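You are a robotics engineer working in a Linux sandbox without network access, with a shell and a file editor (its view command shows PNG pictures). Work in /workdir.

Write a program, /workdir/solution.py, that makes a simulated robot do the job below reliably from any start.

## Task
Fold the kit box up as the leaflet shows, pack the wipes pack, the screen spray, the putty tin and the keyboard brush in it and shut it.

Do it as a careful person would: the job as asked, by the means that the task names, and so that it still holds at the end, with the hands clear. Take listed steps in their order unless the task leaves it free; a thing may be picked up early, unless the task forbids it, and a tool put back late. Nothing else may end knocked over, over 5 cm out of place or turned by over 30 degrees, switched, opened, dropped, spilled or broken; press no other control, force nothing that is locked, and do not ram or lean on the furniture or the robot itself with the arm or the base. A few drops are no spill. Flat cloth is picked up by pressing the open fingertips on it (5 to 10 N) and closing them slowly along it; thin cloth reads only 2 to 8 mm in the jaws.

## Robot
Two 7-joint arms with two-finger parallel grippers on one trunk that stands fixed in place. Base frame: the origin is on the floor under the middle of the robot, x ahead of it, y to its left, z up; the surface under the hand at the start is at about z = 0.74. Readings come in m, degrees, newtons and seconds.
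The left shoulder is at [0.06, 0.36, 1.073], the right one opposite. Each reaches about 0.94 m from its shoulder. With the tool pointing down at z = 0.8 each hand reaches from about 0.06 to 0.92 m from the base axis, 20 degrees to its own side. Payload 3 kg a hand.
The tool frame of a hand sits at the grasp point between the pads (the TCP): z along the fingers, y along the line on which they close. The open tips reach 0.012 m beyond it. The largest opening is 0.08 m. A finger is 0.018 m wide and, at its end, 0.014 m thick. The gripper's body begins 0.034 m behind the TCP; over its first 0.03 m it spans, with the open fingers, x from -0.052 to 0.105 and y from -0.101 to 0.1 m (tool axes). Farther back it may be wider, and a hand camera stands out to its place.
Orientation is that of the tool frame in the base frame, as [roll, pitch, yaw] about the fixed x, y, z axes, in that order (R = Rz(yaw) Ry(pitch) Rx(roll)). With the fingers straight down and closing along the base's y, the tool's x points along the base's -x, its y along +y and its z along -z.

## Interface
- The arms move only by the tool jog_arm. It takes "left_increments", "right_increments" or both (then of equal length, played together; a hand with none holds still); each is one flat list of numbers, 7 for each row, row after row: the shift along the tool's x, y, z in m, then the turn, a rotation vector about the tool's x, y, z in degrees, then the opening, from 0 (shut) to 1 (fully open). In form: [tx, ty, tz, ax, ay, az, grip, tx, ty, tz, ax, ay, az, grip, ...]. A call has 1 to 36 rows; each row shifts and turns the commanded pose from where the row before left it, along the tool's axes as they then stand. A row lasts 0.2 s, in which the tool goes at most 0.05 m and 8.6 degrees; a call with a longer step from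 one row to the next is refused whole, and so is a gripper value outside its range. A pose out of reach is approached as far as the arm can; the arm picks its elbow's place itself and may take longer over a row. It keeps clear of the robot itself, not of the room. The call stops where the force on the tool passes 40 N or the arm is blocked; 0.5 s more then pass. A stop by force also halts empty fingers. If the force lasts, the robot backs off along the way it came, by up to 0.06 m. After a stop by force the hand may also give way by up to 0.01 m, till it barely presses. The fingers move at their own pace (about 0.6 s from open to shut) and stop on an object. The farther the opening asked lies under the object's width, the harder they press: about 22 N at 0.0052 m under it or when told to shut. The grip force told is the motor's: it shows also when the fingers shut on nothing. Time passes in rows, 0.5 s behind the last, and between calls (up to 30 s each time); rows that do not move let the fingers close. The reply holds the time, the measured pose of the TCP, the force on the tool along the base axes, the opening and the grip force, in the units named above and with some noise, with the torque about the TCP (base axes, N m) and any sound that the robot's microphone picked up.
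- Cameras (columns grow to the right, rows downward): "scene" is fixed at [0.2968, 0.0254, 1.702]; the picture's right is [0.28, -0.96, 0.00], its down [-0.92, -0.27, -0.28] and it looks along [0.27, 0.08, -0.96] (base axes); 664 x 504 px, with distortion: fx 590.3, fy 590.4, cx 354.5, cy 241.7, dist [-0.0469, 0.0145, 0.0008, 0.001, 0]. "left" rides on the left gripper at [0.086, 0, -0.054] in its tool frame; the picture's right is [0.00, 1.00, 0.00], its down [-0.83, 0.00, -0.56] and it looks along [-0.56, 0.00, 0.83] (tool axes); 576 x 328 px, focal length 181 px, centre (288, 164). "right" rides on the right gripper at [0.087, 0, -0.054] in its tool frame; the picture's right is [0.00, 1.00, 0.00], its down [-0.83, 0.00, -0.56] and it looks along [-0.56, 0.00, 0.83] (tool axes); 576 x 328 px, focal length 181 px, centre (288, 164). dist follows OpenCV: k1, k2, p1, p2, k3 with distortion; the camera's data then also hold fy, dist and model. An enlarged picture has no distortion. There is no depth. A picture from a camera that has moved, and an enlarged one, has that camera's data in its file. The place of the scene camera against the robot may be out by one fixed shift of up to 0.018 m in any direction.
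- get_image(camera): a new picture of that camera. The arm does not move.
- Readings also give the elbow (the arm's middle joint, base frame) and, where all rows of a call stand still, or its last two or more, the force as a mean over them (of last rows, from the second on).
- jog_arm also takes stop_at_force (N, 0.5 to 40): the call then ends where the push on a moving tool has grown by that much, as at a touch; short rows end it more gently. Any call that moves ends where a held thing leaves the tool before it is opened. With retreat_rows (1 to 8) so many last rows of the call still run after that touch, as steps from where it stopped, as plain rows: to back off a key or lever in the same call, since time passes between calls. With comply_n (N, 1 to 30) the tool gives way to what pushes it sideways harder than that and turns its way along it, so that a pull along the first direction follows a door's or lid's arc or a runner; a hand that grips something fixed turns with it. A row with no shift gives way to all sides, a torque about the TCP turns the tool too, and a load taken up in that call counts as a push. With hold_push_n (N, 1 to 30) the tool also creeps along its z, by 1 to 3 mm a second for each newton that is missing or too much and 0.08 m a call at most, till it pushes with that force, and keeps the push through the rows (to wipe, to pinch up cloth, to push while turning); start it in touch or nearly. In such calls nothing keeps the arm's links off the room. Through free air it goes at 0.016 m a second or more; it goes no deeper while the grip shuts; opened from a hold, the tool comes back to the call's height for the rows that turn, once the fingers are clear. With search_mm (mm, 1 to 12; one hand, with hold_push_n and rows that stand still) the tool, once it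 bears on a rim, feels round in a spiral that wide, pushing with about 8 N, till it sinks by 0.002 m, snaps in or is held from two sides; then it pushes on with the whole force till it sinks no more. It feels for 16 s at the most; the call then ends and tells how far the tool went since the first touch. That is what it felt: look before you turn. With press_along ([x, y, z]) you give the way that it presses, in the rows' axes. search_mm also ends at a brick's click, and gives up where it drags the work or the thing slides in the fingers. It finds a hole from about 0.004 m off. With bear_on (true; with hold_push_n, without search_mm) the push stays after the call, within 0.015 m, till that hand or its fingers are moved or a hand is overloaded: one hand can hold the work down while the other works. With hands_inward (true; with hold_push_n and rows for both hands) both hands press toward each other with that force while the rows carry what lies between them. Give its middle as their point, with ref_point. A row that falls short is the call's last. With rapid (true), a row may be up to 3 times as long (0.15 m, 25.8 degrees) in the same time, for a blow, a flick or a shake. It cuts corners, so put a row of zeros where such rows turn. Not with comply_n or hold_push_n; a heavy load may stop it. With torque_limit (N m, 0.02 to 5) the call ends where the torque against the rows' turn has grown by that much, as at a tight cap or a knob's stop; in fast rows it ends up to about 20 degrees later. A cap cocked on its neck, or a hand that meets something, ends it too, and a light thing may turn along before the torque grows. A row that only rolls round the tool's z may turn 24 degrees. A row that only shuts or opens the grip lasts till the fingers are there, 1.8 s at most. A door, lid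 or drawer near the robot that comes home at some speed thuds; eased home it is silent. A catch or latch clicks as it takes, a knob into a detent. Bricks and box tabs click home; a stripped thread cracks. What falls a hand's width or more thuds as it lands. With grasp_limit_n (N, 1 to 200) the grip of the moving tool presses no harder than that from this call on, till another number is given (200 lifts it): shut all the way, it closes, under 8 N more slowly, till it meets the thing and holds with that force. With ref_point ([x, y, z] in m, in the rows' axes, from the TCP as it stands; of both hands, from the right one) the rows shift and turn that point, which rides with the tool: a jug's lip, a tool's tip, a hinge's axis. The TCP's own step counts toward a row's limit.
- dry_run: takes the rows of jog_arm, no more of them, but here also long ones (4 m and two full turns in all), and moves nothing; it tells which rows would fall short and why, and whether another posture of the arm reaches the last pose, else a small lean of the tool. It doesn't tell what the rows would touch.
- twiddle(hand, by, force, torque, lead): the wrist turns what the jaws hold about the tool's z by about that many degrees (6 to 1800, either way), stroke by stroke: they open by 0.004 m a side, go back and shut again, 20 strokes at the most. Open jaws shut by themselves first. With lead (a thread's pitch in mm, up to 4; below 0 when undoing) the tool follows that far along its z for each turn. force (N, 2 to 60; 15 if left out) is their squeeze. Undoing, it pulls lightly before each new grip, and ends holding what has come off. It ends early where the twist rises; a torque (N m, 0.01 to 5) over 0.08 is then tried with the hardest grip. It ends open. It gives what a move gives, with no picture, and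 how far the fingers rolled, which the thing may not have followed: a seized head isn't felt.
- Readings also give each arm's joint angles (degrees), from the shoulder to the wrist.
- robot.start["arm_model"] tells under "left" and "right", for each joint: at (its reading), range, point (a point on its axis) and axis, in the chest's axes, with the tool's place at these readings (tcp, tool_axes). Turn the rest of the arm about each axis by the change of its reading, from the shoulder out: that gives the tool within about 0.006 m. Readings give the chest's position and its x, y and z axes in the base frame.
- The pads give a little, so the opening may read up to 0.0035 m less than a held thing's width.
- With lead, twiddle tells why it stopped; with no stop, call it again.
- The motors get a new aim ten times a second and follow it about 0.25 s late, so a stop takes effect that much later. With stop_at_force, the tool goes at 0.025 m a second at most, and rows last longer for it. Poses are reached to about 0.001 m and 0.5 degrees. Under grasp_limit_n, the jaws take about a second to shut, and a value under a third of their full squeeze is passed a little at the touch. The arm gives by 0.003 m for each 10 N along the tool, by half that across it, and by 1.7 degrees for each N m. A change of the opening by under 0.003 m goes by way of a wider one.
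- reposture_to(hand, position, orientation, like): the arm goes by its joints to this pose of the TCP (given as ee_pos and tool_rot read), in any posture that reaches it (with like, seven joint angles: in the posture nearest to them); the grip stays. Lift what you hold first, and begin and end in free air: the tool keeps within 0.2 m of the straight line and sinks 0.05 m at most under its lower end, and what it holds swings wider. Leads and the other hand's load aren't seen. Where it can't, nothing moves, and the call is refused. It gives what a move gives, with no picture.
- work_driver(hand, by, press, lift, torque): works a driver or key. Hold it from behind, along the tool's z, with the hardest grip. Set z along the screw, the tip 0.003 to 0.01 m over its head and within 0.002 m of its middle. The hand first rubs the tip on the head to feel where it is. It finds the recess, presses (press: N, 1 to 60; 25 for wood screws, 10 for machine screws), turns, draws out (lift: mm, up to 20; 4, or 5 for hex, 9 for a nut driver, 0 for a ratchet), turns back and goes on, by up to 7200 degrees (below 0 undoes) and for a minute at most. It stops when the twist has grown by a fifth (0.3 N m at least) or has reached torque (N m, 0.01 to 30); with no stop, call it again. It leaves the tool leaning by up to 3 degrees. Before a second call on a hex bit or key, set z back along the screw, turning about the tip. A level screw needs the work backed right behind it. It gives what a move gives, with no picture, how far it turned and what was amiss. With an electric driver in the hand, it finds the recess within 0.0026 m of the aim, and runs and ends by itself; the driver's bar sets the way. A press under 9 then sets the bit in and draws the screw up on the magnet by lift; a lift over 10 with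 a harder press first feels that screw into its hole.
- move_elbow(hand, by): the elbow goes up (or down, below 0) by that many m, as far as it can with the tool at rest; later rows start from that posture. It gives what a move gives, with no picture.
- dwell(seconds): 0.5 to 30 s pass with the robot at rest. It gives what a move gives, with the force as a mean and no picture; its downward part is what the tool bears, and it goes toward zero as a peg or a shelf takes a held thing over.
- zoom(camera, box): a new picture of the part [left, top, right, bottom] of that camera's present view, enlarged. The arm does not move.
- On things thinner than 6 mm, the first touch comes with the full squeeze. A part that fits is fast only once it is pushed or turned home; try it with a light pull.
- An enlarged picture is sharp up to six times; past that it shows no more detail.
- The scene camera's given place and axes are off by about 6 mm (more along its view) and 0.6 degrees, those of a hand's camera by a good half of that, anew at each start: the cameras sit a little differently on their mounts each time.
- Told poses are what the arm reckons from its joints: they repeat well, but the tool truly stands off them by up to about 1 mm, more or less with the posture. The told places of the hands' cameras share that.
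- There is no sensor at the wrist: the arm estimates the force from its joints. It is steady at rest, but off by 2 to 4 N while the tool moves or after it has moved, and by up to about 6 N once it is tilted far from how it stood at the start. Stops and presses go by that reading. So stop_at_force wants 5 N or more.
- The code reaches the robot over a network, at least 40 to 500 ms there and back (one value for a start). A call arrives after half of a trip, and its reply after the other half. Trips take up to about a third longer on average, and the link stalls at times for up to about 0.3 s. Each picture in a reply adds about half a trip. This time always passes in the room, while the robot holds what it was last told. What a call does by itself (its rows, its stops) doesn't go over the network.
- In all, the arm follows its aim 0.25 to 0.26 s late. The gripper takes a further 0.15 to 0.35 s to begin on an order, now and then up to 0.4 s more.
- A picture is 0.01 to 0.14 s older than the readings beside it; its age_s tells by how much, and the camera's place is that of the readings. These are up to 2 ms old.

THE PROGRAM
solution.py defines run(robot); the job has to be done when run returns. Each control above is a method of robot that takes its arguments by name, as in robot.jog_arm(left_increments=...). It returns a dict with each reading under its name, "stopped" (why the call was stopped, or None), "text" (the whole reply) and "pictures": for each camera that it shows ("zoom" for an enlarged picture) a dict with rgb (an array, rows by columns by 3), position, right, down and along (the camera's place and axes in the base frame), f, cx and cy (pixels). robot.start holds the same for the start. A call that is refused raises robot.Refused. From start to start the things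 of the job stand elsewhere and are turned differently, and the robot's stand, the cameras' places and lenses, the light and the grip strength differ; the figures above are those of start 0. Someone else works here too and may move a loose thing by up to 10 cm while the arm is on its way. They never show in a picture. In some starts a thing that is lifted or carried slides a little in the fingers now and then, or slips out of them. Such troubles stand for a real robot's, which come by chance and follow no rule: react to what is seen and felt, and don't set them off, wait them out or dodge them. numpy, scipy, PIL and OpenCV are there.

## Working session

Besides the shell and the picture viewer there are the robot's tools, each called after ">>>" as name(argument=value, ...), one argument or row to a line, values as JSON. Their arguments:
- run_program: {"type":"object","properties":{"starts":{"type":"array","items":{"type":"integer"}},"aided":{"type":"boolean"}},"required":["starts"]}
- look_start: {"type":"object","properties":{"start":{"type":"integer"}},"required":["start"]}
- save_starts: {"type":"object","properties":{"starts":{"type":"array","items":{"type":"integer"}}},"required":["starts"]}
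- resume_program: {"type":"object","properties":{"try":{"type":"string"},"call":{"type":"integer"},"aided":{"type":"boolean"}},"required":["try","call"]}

Start 0 reads:
t: 0.0
left_ee_pos: [0.5707, 0.26, 0.9959]
left_tool_rot: [-180.0, 0.0, -179.9]
left_ft_force: [0.0, 0.0, 0.0]
left_wrist_torque: [0.0, 0.0, 0.0]
left_width: 0.08
left_grasp_force: 0.1
left_joint angles: [6.8, 0.7, 4.3, 129.5, -0.1, 49.8, 11.2]
left_elbow: [0.1449, 0.3439, 1.3879]
right_ee_pos: [0.5095, -0.1459, 1.0433]
right_tool_rot: [180.0, -0.1, 180.0]
right_ft_force: [0.0, 0.0, 0.0]
right_wrist_torque: [0.0, 0.0, 0.0]
right_width: 0.08
right_grasp_force: 0.1
right_joint angles: [19.8, -6.7, 5.6, 130.6, 0.8, 56.2, 24.9]
right_elbow: [0.1002, -0.337, 1.396]
chest position: [-0.0001, 0.0, 1.0729]
chest axes: [[1.0, 0.0004, 0.0], [-0.0004, 1.0, 0.0], [0.0, 0.0, 1.0]]
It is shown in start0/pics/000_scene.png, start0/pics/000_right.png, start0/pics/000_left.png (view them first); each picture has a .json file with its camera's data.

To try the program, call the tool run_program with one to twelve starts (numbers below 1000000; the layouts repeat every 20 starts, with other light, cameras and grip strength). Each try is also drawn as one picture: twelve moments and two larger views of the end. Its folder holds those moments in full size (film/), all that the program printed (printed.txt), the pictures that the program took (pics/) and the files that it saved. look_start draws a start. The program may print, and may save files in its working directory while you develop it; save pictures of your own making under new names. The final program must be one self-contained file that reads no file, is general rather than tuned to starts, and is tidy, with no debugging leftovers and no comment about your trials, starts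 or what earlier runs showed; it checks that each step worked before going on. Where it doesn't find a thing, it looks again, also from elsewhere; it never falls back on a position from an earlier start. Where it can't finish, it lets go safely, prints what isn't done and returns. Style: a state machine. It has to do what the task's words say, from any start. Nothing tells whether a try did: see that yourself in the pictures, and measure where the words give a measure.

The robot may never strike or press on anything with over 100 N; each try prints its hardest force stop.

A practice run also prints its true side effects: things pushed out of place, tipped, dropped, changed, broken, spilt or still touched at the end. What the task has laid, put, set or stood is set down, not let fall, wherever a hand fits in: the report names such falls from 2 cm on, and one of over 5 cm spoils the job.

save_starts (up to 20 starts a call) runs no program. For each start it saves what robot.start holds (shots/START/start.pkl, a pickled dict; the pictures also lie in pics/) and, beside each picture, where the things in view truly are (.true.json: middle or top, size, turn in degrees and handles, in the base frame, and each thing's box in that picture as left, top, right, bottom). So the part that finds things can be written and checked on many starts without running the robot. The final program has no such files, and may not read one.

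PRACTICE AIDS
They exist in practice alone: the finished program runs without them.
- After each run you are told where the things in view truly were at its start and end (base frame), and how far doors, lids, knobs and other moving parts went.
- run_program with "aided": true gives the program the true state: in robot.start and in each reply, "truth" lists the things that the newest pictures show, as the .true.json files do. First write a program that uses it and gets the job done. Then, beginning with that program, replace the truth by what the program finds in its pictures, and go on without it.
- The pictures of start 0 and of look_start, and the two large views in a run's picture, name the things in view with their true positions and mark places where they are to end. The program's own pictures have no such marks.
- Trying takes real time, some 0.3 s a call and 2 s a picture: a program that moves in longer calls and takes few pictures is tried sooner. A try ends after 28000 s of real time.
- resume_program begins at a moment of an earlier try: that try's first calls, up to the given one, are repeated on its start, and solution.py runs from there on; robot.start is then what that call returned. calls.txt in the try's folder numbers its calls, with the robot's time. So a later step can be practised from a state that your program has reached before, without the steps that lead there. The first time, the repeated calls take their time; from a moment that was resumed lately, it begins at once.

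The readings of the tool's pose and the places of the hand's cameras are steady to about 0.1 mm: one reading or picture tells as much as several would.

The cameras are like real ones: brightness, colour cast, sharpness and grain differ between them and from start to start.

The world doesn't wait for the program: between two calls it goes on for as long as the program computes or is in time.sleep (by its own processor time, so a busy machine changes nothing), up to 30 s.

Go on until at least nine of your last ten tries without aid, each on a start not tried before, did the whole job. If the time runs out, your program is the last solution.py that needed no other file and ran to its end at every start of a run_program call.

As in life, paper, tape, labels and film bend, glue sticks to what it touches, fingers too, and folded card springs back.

```bash
cd /workdir; ls -laR . | head -60; cat start0/pics/*.json; nproc; free -g; python3 -c "import sys, numpy, scipy, cv2, PIL; print(sys.version, numpy.__version__, scipy.__version__, cv2.__version__, PIL.__version__)"
```

```text
.:
total 16
drwxr-xr-x  4 agent agent 4096 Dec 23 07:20 .
drwxr-xr-x 22 root  root  4096 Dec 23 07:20 ..
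drwxr-xr-x  2 agent agent 4096 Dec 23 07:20 pics
drwxr-xr-x  3 agent agent 4096 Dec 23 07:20 start0

./pics:
total 8
drwxr-xr-x 2 agent agent 4096 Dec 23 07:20 .
drwxr-xr-x 4 agent agent 4096 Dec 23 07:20 ..

./start0:
total 12
drwxr-xr-x 3 agent agent 4096 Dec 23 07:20 .
drwxr-xr-x 4 agent agent 4096 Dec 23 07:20 ..
drwxr-xr-x 2 agent agent 4096 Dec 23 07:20 pics

./start0/pics:
total 1052
drwxr-xr-x 2 agent agent   4096 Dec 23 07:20 .
drwxr-xr-x 3 agent agent   4096 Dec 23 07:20 ..
-rw-r--r-- 1 agent agent    196 Jan  1  1970 000_left.json
-rw-r--r-- 1 agent agent 256440 Jan  1  1970 000_left.png
-rw-r--r-- 1 agent agent    195 Jan  1  1970 000_right.json
-rw-r--r-- 1 agent agent 273135 Jan  1  1970 000_right.png
-rw-r--r-- 1 agent agent    272 Jan  1  1970 000_scene.json
-rw-r--r-- 1 agent agent 522446 Jan  1  1970 000_scene.png
{"position": [0.4845, 0.2595, 1.0491], "right": [0.0001, 1.0, -0.0003], "down": [0.8273, 0.0001, 0.5617], "along": [0.5616, -0.0003, -0.8273], "f": 181.2, "cx": 288.0, "cy": 164.0, "age_s": 0.105}{"position": [0.4241, -0.1457, 1.0969], "right": [0.001, 1.0, -0.0008], "down": [0.8279, -0.0003, 0.561], "along": [0.561, -0.0013, -0.8279], "f": 181.2, "cx": 288.0, "cy": 164.0, "age_s": 0.109}{"position": [0.2968, 0.0254, 1.702], "right": [0.2786, -0.9604, 0.0], "down": [-0.921, -0.2672, -0.2837], "along": [0.2724, 0.079, -0.9589], "f": 590.3, "cx": 354.5, "cy": 241.7, "fy": 590.4, "dist": [-0.0469, 0.0145, 0.0008, 0.001, 0], "model": "radial", "age_s": 0.097}2
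               total        used        free      shared  buff/cache   available
Mem:               3           0           3           0           0           3
Swap:              0           0           0
3.13.15 (main, Aug  5 2026, 12:25:43) [GCC 15.3.0] 2.3.5 1.16.1 4.12.0 12.3.0
```

View /workdir/start0/pics/000_scene.png

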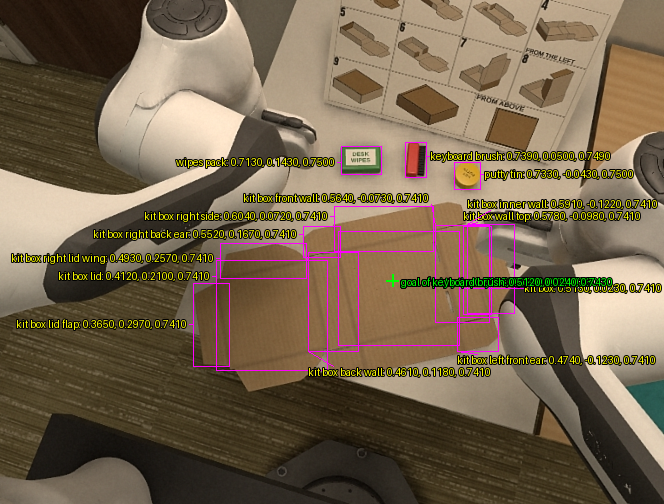

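View /workdir/start0/pics/000_right.png

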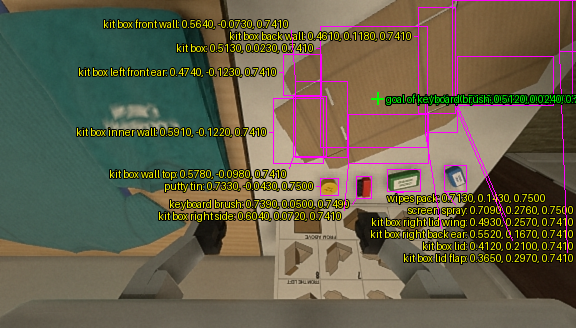

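View /workdir/start0/pics/000_left.png

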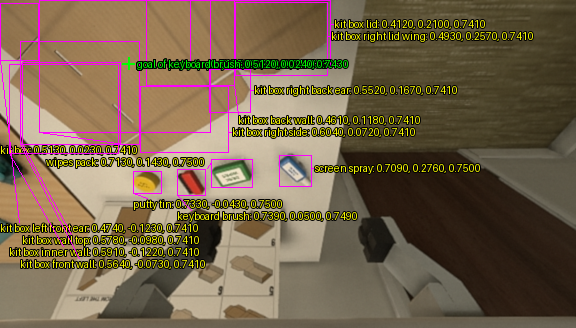

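>>> save_starts(
  starts=[0,1,2,3,4,5,6,7,8,9,10,11,12,13,14,15,16,17,18,19],
)

```text
shots/0: start.pkl, pics/000_scene.true.json, pics/000_right.true.json, pics/000_left.true.json
shots/1: start.pkl, pics/000_scene.true.json, pics/000_right.true.json, pics/000_left.true.json
shots/2: start.pkl, pics/000_scene.true.json, pics/000_right.true.json, pics/000_left.true.json
shots/3: start.pkl, pics/000_scene.true.json, pics/000_right.true.json, pics/000_left.true.json
shots/4: start.pkl, pics/000_scene.true.json, pics/000_right.true.json, pics/000_left.true.json
shots/5: start.pkl, pics/000_scene.true.json, pics/000_right.true.json, pics/000_left.true.json
shots/6: start.pkl, pics/000_scene.true.json, pics/000_right.true.json, pics/000_left.true.json
shots/7: start.pkl, pics/000_scene.true.json, pics/000_right.true.json, pics/000_left.true.json
shots/8: start.pkl, pics/000_scene.true.json, pics/000_right.true.json, pics/000_left.true.json
shots/9: start.pkl, pics/000_scene.true.json, pics/000_right.true.json, pics/000_left.true.json
shots/10: start.pkl, pics/000_scene.true.json, pics/000_right.true.json, pics/000_left.true.json
shots/11: start.pkl, pics/000_scene.true.json, pics/000_right.true.json, pics/000_left.true.json
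shots/12: start.pkl, pics/000_scene.true.json, pics/000_right.true.json, pics/000_left.true.json
shots/13: start.pkl, pics/000_scene.true.json, pics/000_right.true.json, pics/000_left.true.json
shots/14: start.pkl, pics/000_scene.true.json, pics/000_right.true.json, pics/000_left.true.json
shots/15: start.pkl, pics/000_scene.true.json, pics/000_right.true.json, pics/000_left.true.json
shots/16: start.pkl, pics/000_scene.true.json, pics/000_right.true.json, pics/000_left.true.json
shots/17: start.pkl, pics/000_scene.true.json, pics/000_right.true.json, pics/000_left.true.json
shots/18: start.pkl, pics/000_scene.true.json, pics/000_right.true.json, pics/000_left.true.json
shots/19: start.pkl, pics/000_scene.true.json, pics/000_right.true.json, pics/000_left.true.json
```

```bash
cd /workdir; ls shots/0 shots/0/pics; cat shots/0/pics/000_scene.true.json; python3 -c "
import pickle
d=pickle.load(open('shots/0/start.pkl','rb'))
for k,v in d.items():
    if k!='pictures': print(k, v)
    else:
        for c,p in v.items(): print(c,{a:(b.shape if a=='rgb' else b) for a,b in p.items()})
"
```

```text
shots/0:
pics
start.pkl

shots/0/pics:
000_left.json
000_left.png
000_left.true.json
000_right.json
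000_right.png
000_right.true.json
000_scene.json
000_scene.png
000_scene.true.json
{"time_s": 0.0, "things": [{"name": "kit box", "centre": [0.513, 0.023, 0.741], "size": [0.158, 0.168, 0.003], "yaw": 28.0, "tilt": 0, "foot_top_z": [0.74, 0.743], "box": [338, 231, 459, 345]}, {"name": "wipes pack", "centre": [0.713, 0.143, 0.75], "size": [0.07, 0.046, 0.02], "yaw": -73.0, "tilt": 0, "foot_top_z": [0.74, 0.76], "box": [341, 146, 381, 174]}, {"name": "kit box inside", "top": [0.512, 0.024, 0.743], "size": [0.131, 0.131], "yaw": 28.0}, {"name": "screen spray", "centre": [0.709, 0.276, 0.75], "size": [0.03, 0.083, 0.02], "yaw": -50.0, "tilt": 0, "foot_top_z": [0.74, 0.76]}, {"name": "putty tin", "centre": [0.733, -0.043, 0.75], "size": [0.044, 0.044, 0.021], "yaw": 69.0, "tilt": 0, "foot_top_z": [0.74, 0.761], "box": [454, 162, 480, 189]}, {"name": "keyboard brush", "centre": [0.739, 0.05, 0.749], "size": [0.06, 0.032, 0.018], "yaw": -169.0, "tilt": 0, "foot_top_z": [0.74, 0.758], "box": [405, 142, 426, 177]}, {"name": "kit box right lid wing", "centre": [0.493, 0.257, 0.741], "handles": [[0.5, 0.273, 0.741]], "moves": "turns", "axis": [0.48, -0.88, 0.0], "pivot": [0.477, 0.245, 0.741], "now": 0.0, "shut_open": [90.0, 0.0], "box": [220, 243, 306, 278]}, {"name": "kit box right back ear", "centre": [0.552, 0.167, 0.741], "handles": [[0.539, 0.184, 0.741]], "moves": "turns", "axis": [0.88, 0.48, 0.0], "pivot": [0.566, 0.143, 0.741], "now": 0.0, "shut_open": [90.0, 0.0], "box": [303, 226, 340, 257]}, {"name": "kit box lid", "centre": [0.412, 0.21, 0.741], "moves": "turns", "axis": [0.88, 0.48, 0.0], "pivot": [0.45, 0.14, 0.741], "now": -0.0, "shut_open": [90.0, 0.0], "box": [216, 260, 327, 370]}, {"name": "kit box left front ear", "centre": [0.474, -0.123, 0.741], "handles": [[0.493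, -0.139, 0.741]], "moves": "turns", "axis": [-0.88, -0.48, 0.0], "pivot": [0.459, -0.098, 0.741], "now": -0.0, "shut_open": [90.0, 0.0], "box": [457, 317, 498, 351]}, {"name": "kit box back wall", "centre": [0.461, 0.118, 0.741], "moves": "turns", "axis": [0.88, 0.48, 0.0], "pivot": [0.473, 0.097, 0.741], "now": -0.0, "shut_open": [90.0, 0.0], "box": [308, 252, 358, 351]}, {"name": "kit box wall top", "centre": [0.578, -0.098, 0.741], "moves": "turns", "axis": [-0.88, -0.48, 0.0], "pivot": [0.576, -0.094, 0.741], "now": -0.0, "shut_open": [90.0, 0.0], "box": [463, 226, 491, 314]}, {"name": "kit box inner wall", "centre": [0.591, -0.122, 0.741], "handles": [[0.598, -0.136, 0.741]], "moves": "turns", "axis": [-0.88, -0.48, 0.0], "pivot": [0.579, -0.1, 0.741], "now": 0.0, "shut_open": [90.0, 0.0], "box": [467, 224, 514, 313]}, {"name": "kit box front wall", "centre": [0.564, -0.073, 0.741], "moves": "turns", "axis": [-0.88, -0.48, 0.0], "pivot": [0.553, -0.051, 0.741], "now": -0.0, "shut_open": [90.0, 0.0], "box": [435, 225, 489, 322]}, {"name": "kit box right side", "centre": [0.604, 0.072, 0.741], "moves": "turns", "axis": [0.48, -0.88, 0.0], "pivot": [0.582, 0.06, 0.741], "now": -0.0, "shut_open": [90.0, 0.0], "box": [334, 206, 433, 251]}, {"name": "kit box lid flap", "centre": [0.365, 0.297, 0.741], "handles": [[0.359, 0.308, 0.741]], "moves": "turns", "axis": [0.88, 0.48, 0.0], "pivot": [0.374, 0.279, 0.741], "now": 0.0, "shut_open": [90.0, 0.0], "box": [193, 283, 229, 366]}]}stopped None
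text t: 0.0
left_ee_pos: [0.5707, 0.26, 0.9959]
left_tool_rot: [-180.0, 0.0, -179.9]
left_ft_force: [0.0, 0.0, 0.0]
left_wrist_torque: [0.0, 0.0, 0.0]
left_width: 0.08
left_grasp_force: 0.1
left_joint angles: [6.8, 0.7, 4.3, 129.5, -0.1, 49.8, 11.2]
left_elbow: [0.1449, 0.3439, 1.3879]
right_ee_pos: [0.5095, -0.1459, 1.0433]
right_tool_rot: [180.0, -0.1, 180.0]
right_ft_force: [0.0, 0.0, 0.0]
right_wrist_torque: [0.0, 0.0, 0.0]
right_width: 0.08
right_grasp_force: 0.1
right_joint angles: [19.8, -6.7, 5.6, 130.6, 0.8, 56.2, 24.9]
right_elbow: [0.1002, -0.337, 1.396]
chest position: [-0.0001, 0.0, 1.0729]
chest axes: [[1.0, 0.0004, 0.0], [-0.0004, 1.0, 0.0], [0.0, 0.0, 1.0]]
t 0.0
left_ee_pos [0.5707, 0.26, 0.9959]
left_tool_rot [-180.0, 0.0, -179.9]
left_ft_force [0.0, 0.0, 0.0]
left_wrist_torque [0.0, 0.0, 0.0]
left_width 0.08
left_grasp_force 0.1
left_joint angles [6.8, 0.7, 4.3, 129.5, -0.1, 49.8, 11.2]
left_elbow [0.1449, 0.3439, 1.3879]
right_ee_pos [0.5095, -0.1459, 1.0433]
right_tool_rot [180.0, -0.1, 180.0]
right_ft_force [0.0, 0.0, 0.0]
right_wrist_torque [0.0, 0.0, 0.0]
right_width 0.08
right_grasp_force 0.1
right_joint angles [19.8, -6.7, 5.6, 130.6, 0.8, 56.2, 24.9]
right_elbow [0.1002, -0.337, 1.396]
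chest position [-0.0001, 0.0, 1.0729]
chest axes [[1.0, 0.0004, 0.0], [-0.0004, 1.0, 0.0], [0.0, 0.0, 1.0]]
scene {'position': array([0.2968, 0.0254, 1.702 ]), 'right': array([ 0.2786, -0.9604,  0.    ]), 'down': array([-0.921 , -0.2672, -0.2837]), 'along': array([ 0.2724,  0.079 , -0.9589]), 'f': 590.3, 'cx': 354.5, 'cy': 241.7, 'fy': 590.4, 'dist': array([-0.0469,  0.0145,  0.0008,  0.001 ,  0.    ]), 'model': 'radial', 'age_s': 0.097, 'rgb': (504, 664, 3)}
right {'position': array([ 0.4241, -0.1457,  1.0969]), 'right': array([ 1.e-03,  1.e+00, -8.e-04]), 'down': array([ 8.279e-01, -3.000e-04,  5.610e-01]), 'along': array([ 0.561 , -0.0013, -0.8279]), 'f': 181.2, 'cx': 288.0, 'cy': 164.0, 'age_s': 0.109, 'rgb': (328, 576, 3)}
left {'position': array([0.4845, 0.2595, 1.0491]), 'right': array([ 1.e-04,  1.e+00, -3.e-04]), 'down': array([8.273e-01, 1.000e-04, 5.617e-01]), 'along': array([ 5.616e-01, -3.000e-04, -8.273e-01]), 'f': 181.2, 'cx': 288.0, 'cy': 164.0, 'age_s': 0.105, 'rgb': (328, 576, 3)}
arm_model {'left': {'at': [6.82, 0.71, 4.29, 129.54, -0.08, 49.78, 11.2], 'range': [[-164.0, 164.0], [-99.0, 99.0], [-164.0, 164.0], [6.0, 174.0], [-164.0, 164.0], [-33.0, 179.0], [-209.0, 119.0]], 'point': [[0.06, 0.36, 0.0], [0.06, 0.36, 0.0], [0.0639, 0.3595, 0.316], [0.1449, 0.3436, 0.315], [0.4847, 0.2767, 0.1298], [0.4847, 0.2767, 0.1298], [0.571, 0.2597, 0.0228]], 'axis': [[0.0, 0.0, -1.0], [0.1187, 0.9929, 0.0], [-0.0124, 0.0015, -0.9999], [0.1927, 0.9813, -0.0009], [-0.7488, 0.1477, 0.6461], [0.1936, 0.9811, 0.0001], [0.0006, -0.0002, 1.0]], 'slides': [False, False, False, False, False, False, False], 'tcp': [0.5709, 0.2597, -0.0772], 'tool_axes': [[-1.0, -0.0007, 0.0006], [-0.0007, 1.0, 0.0002], [-0.0006, 0.0002, -1.0]]}, 'right': {'at': [19.77, -6.66, 5.56, 130.58,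 0.8, 56.17, 24.88], 'range': [[-164.0, 164.0], [-99.0, 99.0], [-164.0, 164.0], [6.0, 174.0], [-164.0, 164.0], [-33.0, 179.0], [-209.0, 119.0]], 'point': [[0.06, -0.36, 0.0], [0.06, -0.36, 0.0], [0.0255, -0.3724, 0.3139], [0.0995, -0.3373, 0.3234], [0.4299, -0.183, 0.1774], [0.4299, -0.183, 0.1774], [0.5096, -0.1461, 0.0702]], 'axis': [[0.0, 0.0, 1.0], [-0.3382, 0.9411, 0.0], [-0.1092, -0.0392, 0.9932], [-0.4272, 0.9041, -0.0112], [0.7527, 0.3487, -0.5584], [-0.4202, 0.9075, 0.0003], [-0.0019, -0.0005, -1.0]], 'slides': [False, False, False, False, False, False, False], 'tcp': [0.5094, -0.1462, -0.0298], 'tool_axes': [[-1.0, 0.0006, 0.0019], [0.0006, 1.0, -0.0005], [-0.0019, -0.0005, -1.0]]}}
```

```bash
cd /workdir; mkdir -p tmp; python3 -c "
import pickle, numpy as np
from PIL import Image
ims=[]
for s in range(20):
    d=pickle.load(open(f'shots/{s}/start.pkl','rb'))
    ims.append(d['pictures']['scene']['rgb']); print(s, ims[-1].shape, d['left_ee_pos'], d['right_ee_pos'], d['pictures']['scene']['position'])
for k in range(4):
    W=Image.new('RGB',(3*670,2*510))
    for i in range(5):
        W.paste(Image.fromarray(ims[k*5+i]),((i%3)*670,(i//3)*510))
    W.save(f'tmp/m{k}.png')
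"
```

```text
0 (504, 664, 3) [0.5707, 0.26, 0.9959] [0.5095, -0.1459, 1.0433] [0.2968 0.0254 1.702 ]
1 (504, 664, 3) [0.5905, 0.2951, 1.039] [0.5378, -0.138, 1.0152] [0.4821 0.0321 1.6952]
2 (504, 664, 3) [0.5466, 0.405, 1.0472] [0.598, -0.1273, 1.04] [0.4336 0.1373 1.725 ]
3 (504, 664, 3) [0.5033, 0.1407, 1.0575] [0.6124, -0.2796, 1.0199] [ 0.1544 -0.1273  1.6732]
4 (504, 664, 3) [0.5126, 0.255, 1.0312] [0.5358, -0.2582, 1.0109] [0.4594 0.0086 1.7335]
5 (504, 664, 3) [0.5285, 0.2526, 0.9992] [0.4843, -0.189, 1.0532] [ 0.1912 -0.0187  1.6741]
6 (504, 664, 3) [0.404, 0.3361, 1.0562] [0.4816, -0.0578, 1.0363] [0.373  0.1499 1.7303]
7 (504, 664, 3) [0.554, 0.145, 1.0645] [0.5747, -0.3032, 1.0117] [ 0.4189 -0.1103  1.7367]
8 (504, 664, 3) [0.4682, 0.2375, 0.9995] [0.6408, -0.2019, 1.0218] [ 0.3566 -0.0222  1.708 ]
9 (504, 664, 3) [0.5701, 0.1644, 1.0544] [0.5838, -0.2003, 0.9773] [0.4397 0.0082 1.7499]
10 (504, 664, 3) [0.6077, 0.2367, 1.0768] [0.4746, -0.2101, 0.9843] [0.2047 0.0672 1.6998]
11 (504, 664, 3) [0.5557, 0.3051, 1.0674] [0.6153, -0.2745, 1.0306] [0.2628 0.0514 1.6773]
12 (504, 664, 3) [0.5438, 0.4284, 1.0407] [0.5403, -0.1226, 1.0014] [0.3204 0.0928 1.7431]
13 (504, 664, 3) [0.4906, 0.1643, 1.0562] [0.5448, -0.2437, 0.9801] [0.3767 0.0081 1.7186]
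14 (504, 664, 3) [0.5847, 0.3405, 1.0481] [0.5067, -0.0968, 1.0682] [0.4192 0.0655 1.743 ]
15 (504, 664, 3) [0.5744, 0.1733, 1.0671] [0.5459, -0.3202, 1.0632] [ 0.3009 -0.1442  1.6622]
16 (504, 664, 3) [0.4894, 0.3085, 1.0358] [0.5053, -0.1339, 1.0061] [0.427  0.1022 1.7156]
17 (504, 664, 3) [0.623, 0.2374, 1.0599] [0.4813, -0.2588, 1.0149] [0.457  0.0073 1.6861]
18 (504, 664, 3) [0.5704, 0.2491, 0.9782] [0.5383, -0.2529, 1.0387] [0.3868 0.1706 1.7152]
19 (504, 664, 3) [0.5902, 0.237, 0.9834] [0.4962, -0.2724, 1.0079] [0.1656 0.0414 1.6825]
```

View /workdir/tmp/m0.png

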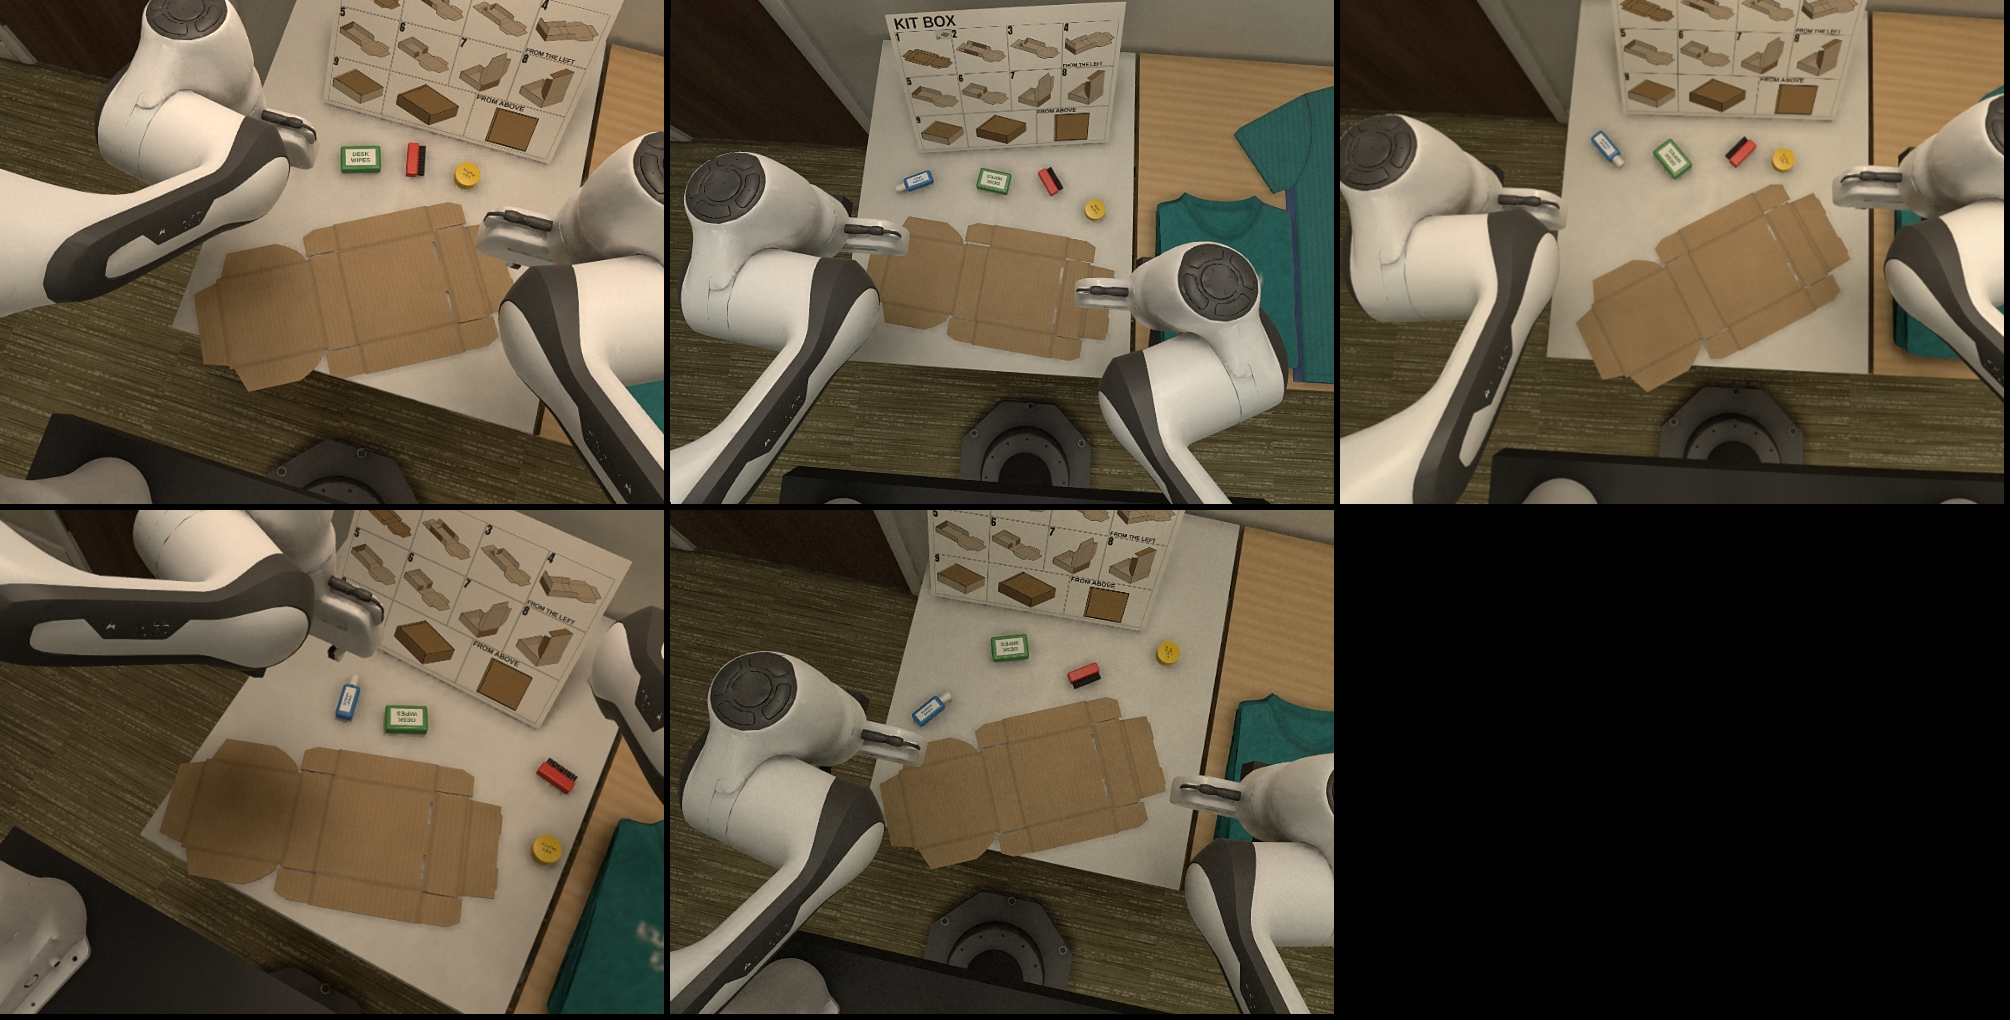

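View /workdir/tmp/m1.png

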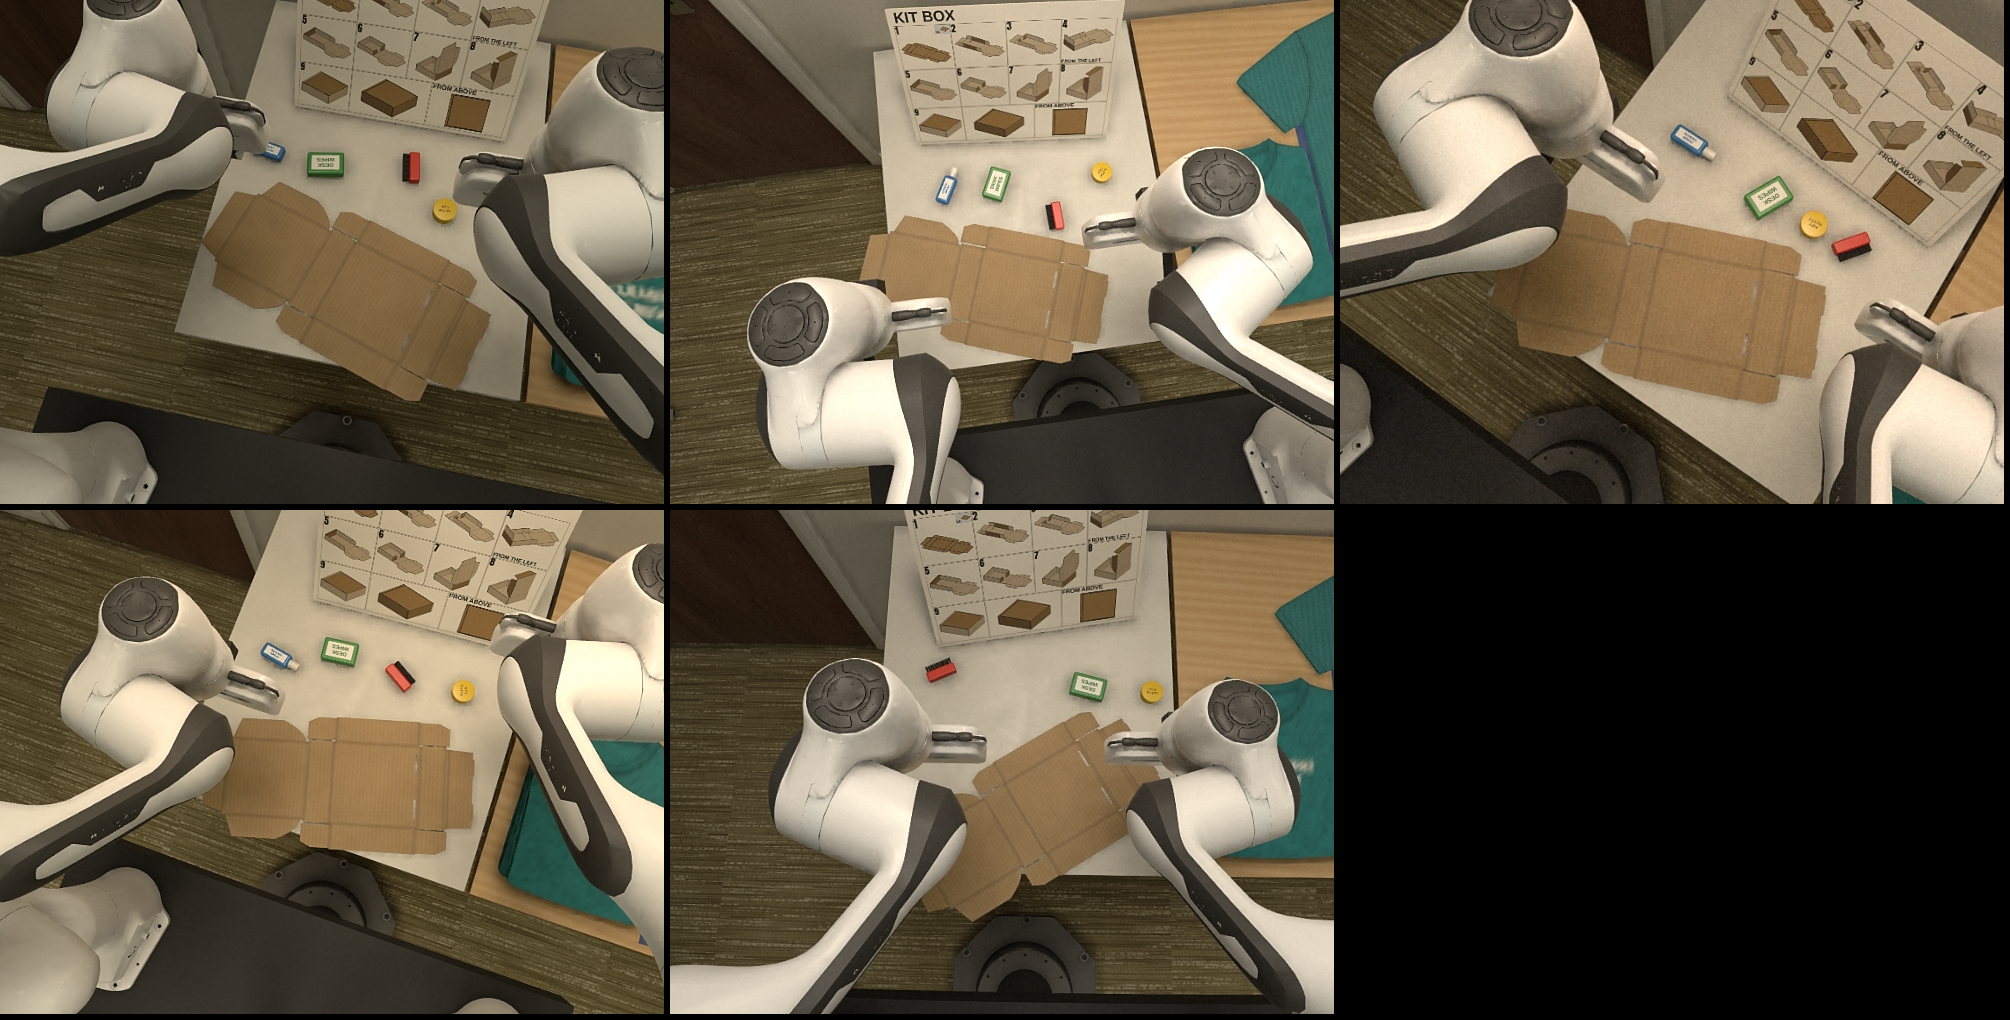

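```bash
cd /workdir; python3 -c "
import json
for s in range(20):
    T={}
    for c in ['scene','left','right']:
        for t in json.load(open(f'shots/{s}/pics/000_{c}.true.json'))['things']: T[t['name']]=t
    b=T.get('kit box')
    print(s, b['centre'], b['size'], b['yaw'], len(T), [ (n[:5],T[n]['centre'][:2],T[n]['yaw']) for n in T if not n.startswith('kit')])
"
```

```text
0 [0.513, 0.023, 0.741] [0.158, 0.168, 0.003] 28.0 16 [('wipes', [0.713, 0.143], -73.0), ('scree', [0.709, 0.276], -50.0), ('putty', [0.733, -0.043], 69.0), ('keybo', [0.739, 0.05], -169.0)]
1 [0.563, 0.041, 0.741] [0.158, 0.168, 0.003] -6.0 16 [('wipes', [0.794, 0.116], 81.0), ('scree', [0.781, 0.29], 24.0), ('putty', [0.743, -0.104], -140.0), ('keybo', [0.803, -0.006], -148.0)]
2 [0.528, 0.044, 0.741] [0.158, 0.168, 0.003] 30.0 16 [('wipes', [0.736, 0.197], 42.0), ('scree', [0.747, 0.323], 133.0), ('putty', [0.744, -0.018], 27.0), ('keybo', [0.758, 0.065], -41.0), ('folde', [0.564, -0.379], -89.0)]
3 [0.422, -0.013, 0.741] [0.158, 0.168, 0.003] 18.0 16 [('wipes', [0.614, 0.031], 116.0), ('scree', [0.608, 0.134], -77.0), ('putty', [0.513, -0.254], 88.0), ('keybo', [0.638, -0.227], -102.0), ('folde', [0.464, -0.479], -89.0)]
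4 [0.556, -0.033, 0.741] [0.158, 0.168, 0.003] 25.0 16 [('wipes', [0.774, 0.111], 108.0), ('scree', [0.63, 0.227], -128.0), ('putty', [0.828, -0.188], -162.0), ('keybo', [0.752, -0.04], 124.0), ('folde', [0.614, -0.479], -89.0)]
5 [0.416, -0.025, 0.741] [0.158, 0.168, 0.003] -18.0 16 [('wipes', [0.655, 0.117], 100.0), ('scree', [0.666, 0.242], -11.0), ('putty', [0.603, -0.117], -88.0), ('keybo', [0.681, -0.043], 9.0)]
6 [0.437, 0.152, 0.741] [0.158, 0.168, 0.003] -19.0 16 [('wipes', [0.673, 0.162], -25.0), ('scree', [0.684, 0.266], -118.0), ('putty', [0.668, -0.069], -42.0), ('keybo', [0.586, 0.046], 2.0)]
7 [0.516, -0.04, 0.741] [0.158, 0.168, 0.003] 22.0 15 [('wipes', [0.726, -0.031], 154.0), ('scree', [0.737, 0.122], 179.0), ('putty', [0.727, -0.116], 95.0), ('keybo', [0.732, -0.187], 143.0), ('folde', [0.569, -0.522], -91.0)]
8 [0.433, -0.017, 0.741] [0.158, 0.168, 0.003] 15.0 16 [('wipes', [0.66, 0.134], 96.0), ('scree', [0.61, 0.242], 168.0), ('putty', [0.66, -0.122], -165.0), ('keybo', [0.652, 0.004], -122.0)]
9 [0.545, -0.061, 0.741] [0.158, 0.168, 0.003] 32.0 16 [('wipes', [0.768, -0.113], 76.0), ('scree', [0.656, 0.221], 176.0), ('putty', [0.758, -0.241], -95.0), ('keybo', [0.799, 0.189], -65.0)]
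10 [0.39, -0.07, 0.741] [0.158, 0.168, 0.003] 12.0 15 [('wipes', [0.592, 0.093], -163.0), ('scree', [0.487, 0.263], -12.0), ('putty', [0.623, -0.226], -169.0), ('keybo', [0.614, 0.019], 170.0), ('folde', [0.469, -0.472], -91.0), ('box l', [0.788, 0.071], -93.0)]
11 [0.533, -0.03, 0.741] [0.158, 0.168, 0.003] 18.0 15 [('wipes', [0.704, 0.112], 78.0), ('scree', [0.809, 0.251], 80.0), ('putty', [0.741, -0.087], 48.0), ('keybo', [0.762, 0.02], 140.0), ('folde', [0.569, -0.423], -91.0)]
12 [0.458, 0.203, 0.741] [0.158, 0.168, 0.003] 161.0 16 [('wipes', [0.649, 0.096], -141.0), ('scree', [0.734, 0.301], -113.0), ('putty', [0.682, -0.079], -61.0), ('keybo', [0.639, -0.175], 162.0)]
13 [0.544, -0.06, 0.741] [0.158, 0.168, 0.003] 17.0 16 [('wipes', [0.734, 0.011], -109.0), ('scree', [0.721, 0.133], 156.0), ('putty', [0.684, -0.306], 141.0), ('keybo', [0.746, -0.214], 121.0)]
14 [0.475, 0.051, 0.741] [0.158, 0.168, 0.003] 24.0 16 [('wipes', [0.723, 0.116], -92.0), ('scree', [0.613, 0.313], -12.0), ('putty', [0.714, -0.045], 1.0), ('keybo', [0.724, 0.031], -1.0)]
15 [0.556, -0.095, 0.741] [0.158, 0.168, 0.003] 22.0 15 [('wipes', [0.729, 0.03], -102.0), ('scree', [0.626, 0.234], 144.0), ('putty', [0.761, -0.228], -134.0), ('keybo', [0.789, -0.095], 40.0), ('folde', [0.619, -0.472], -91.0)]
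16 [0.497, 0.02, 0.741] [0.158, 0.168, 0.003] 6.0 16 [('wipes', [0.663, 0.161], -61.0), ('scree', [0.718, 0.34], -12.0), ('putty', [0.688, -0.12], -137.0), ('keybo', [0.727, 0.009], -146.0)]
17 [0.511, -0.153, 0.741] [0.158, 0.168, 0.003] 10.0 16 [('wipes', [0.717, 0.173], -102.0), ('scree', [0.767, 0.058], -106.0), ('putty', [0.742, -0.188], 74.0), ('keybo', [0.698, -0.086], 112.0)]
18 [0.449, -0.073, 0.741] [0.158, 0.168, 0.003] 22.0 16 [('wipes', [0.732, -0.048], -117.0), ('scree', [0.716, 0.177], 2.0), ('putty', [0.653, -0.125], 5.0), ('keybo', [0.658, 0.069], -92.0), ('folde', [0.514, -0.479], -89.0)]
19 [0.475, -0.047, 0.741] [0.158, 0.168, 0.003] 25.0 16 [('wipes', [0.694, 0.06], 177.0), ('scree', [0.66, 0.167], -56.0), ('putty', [0.693, -0.278], 128.0), ('keybo', [0.682, -0.092], 72.0)]
```

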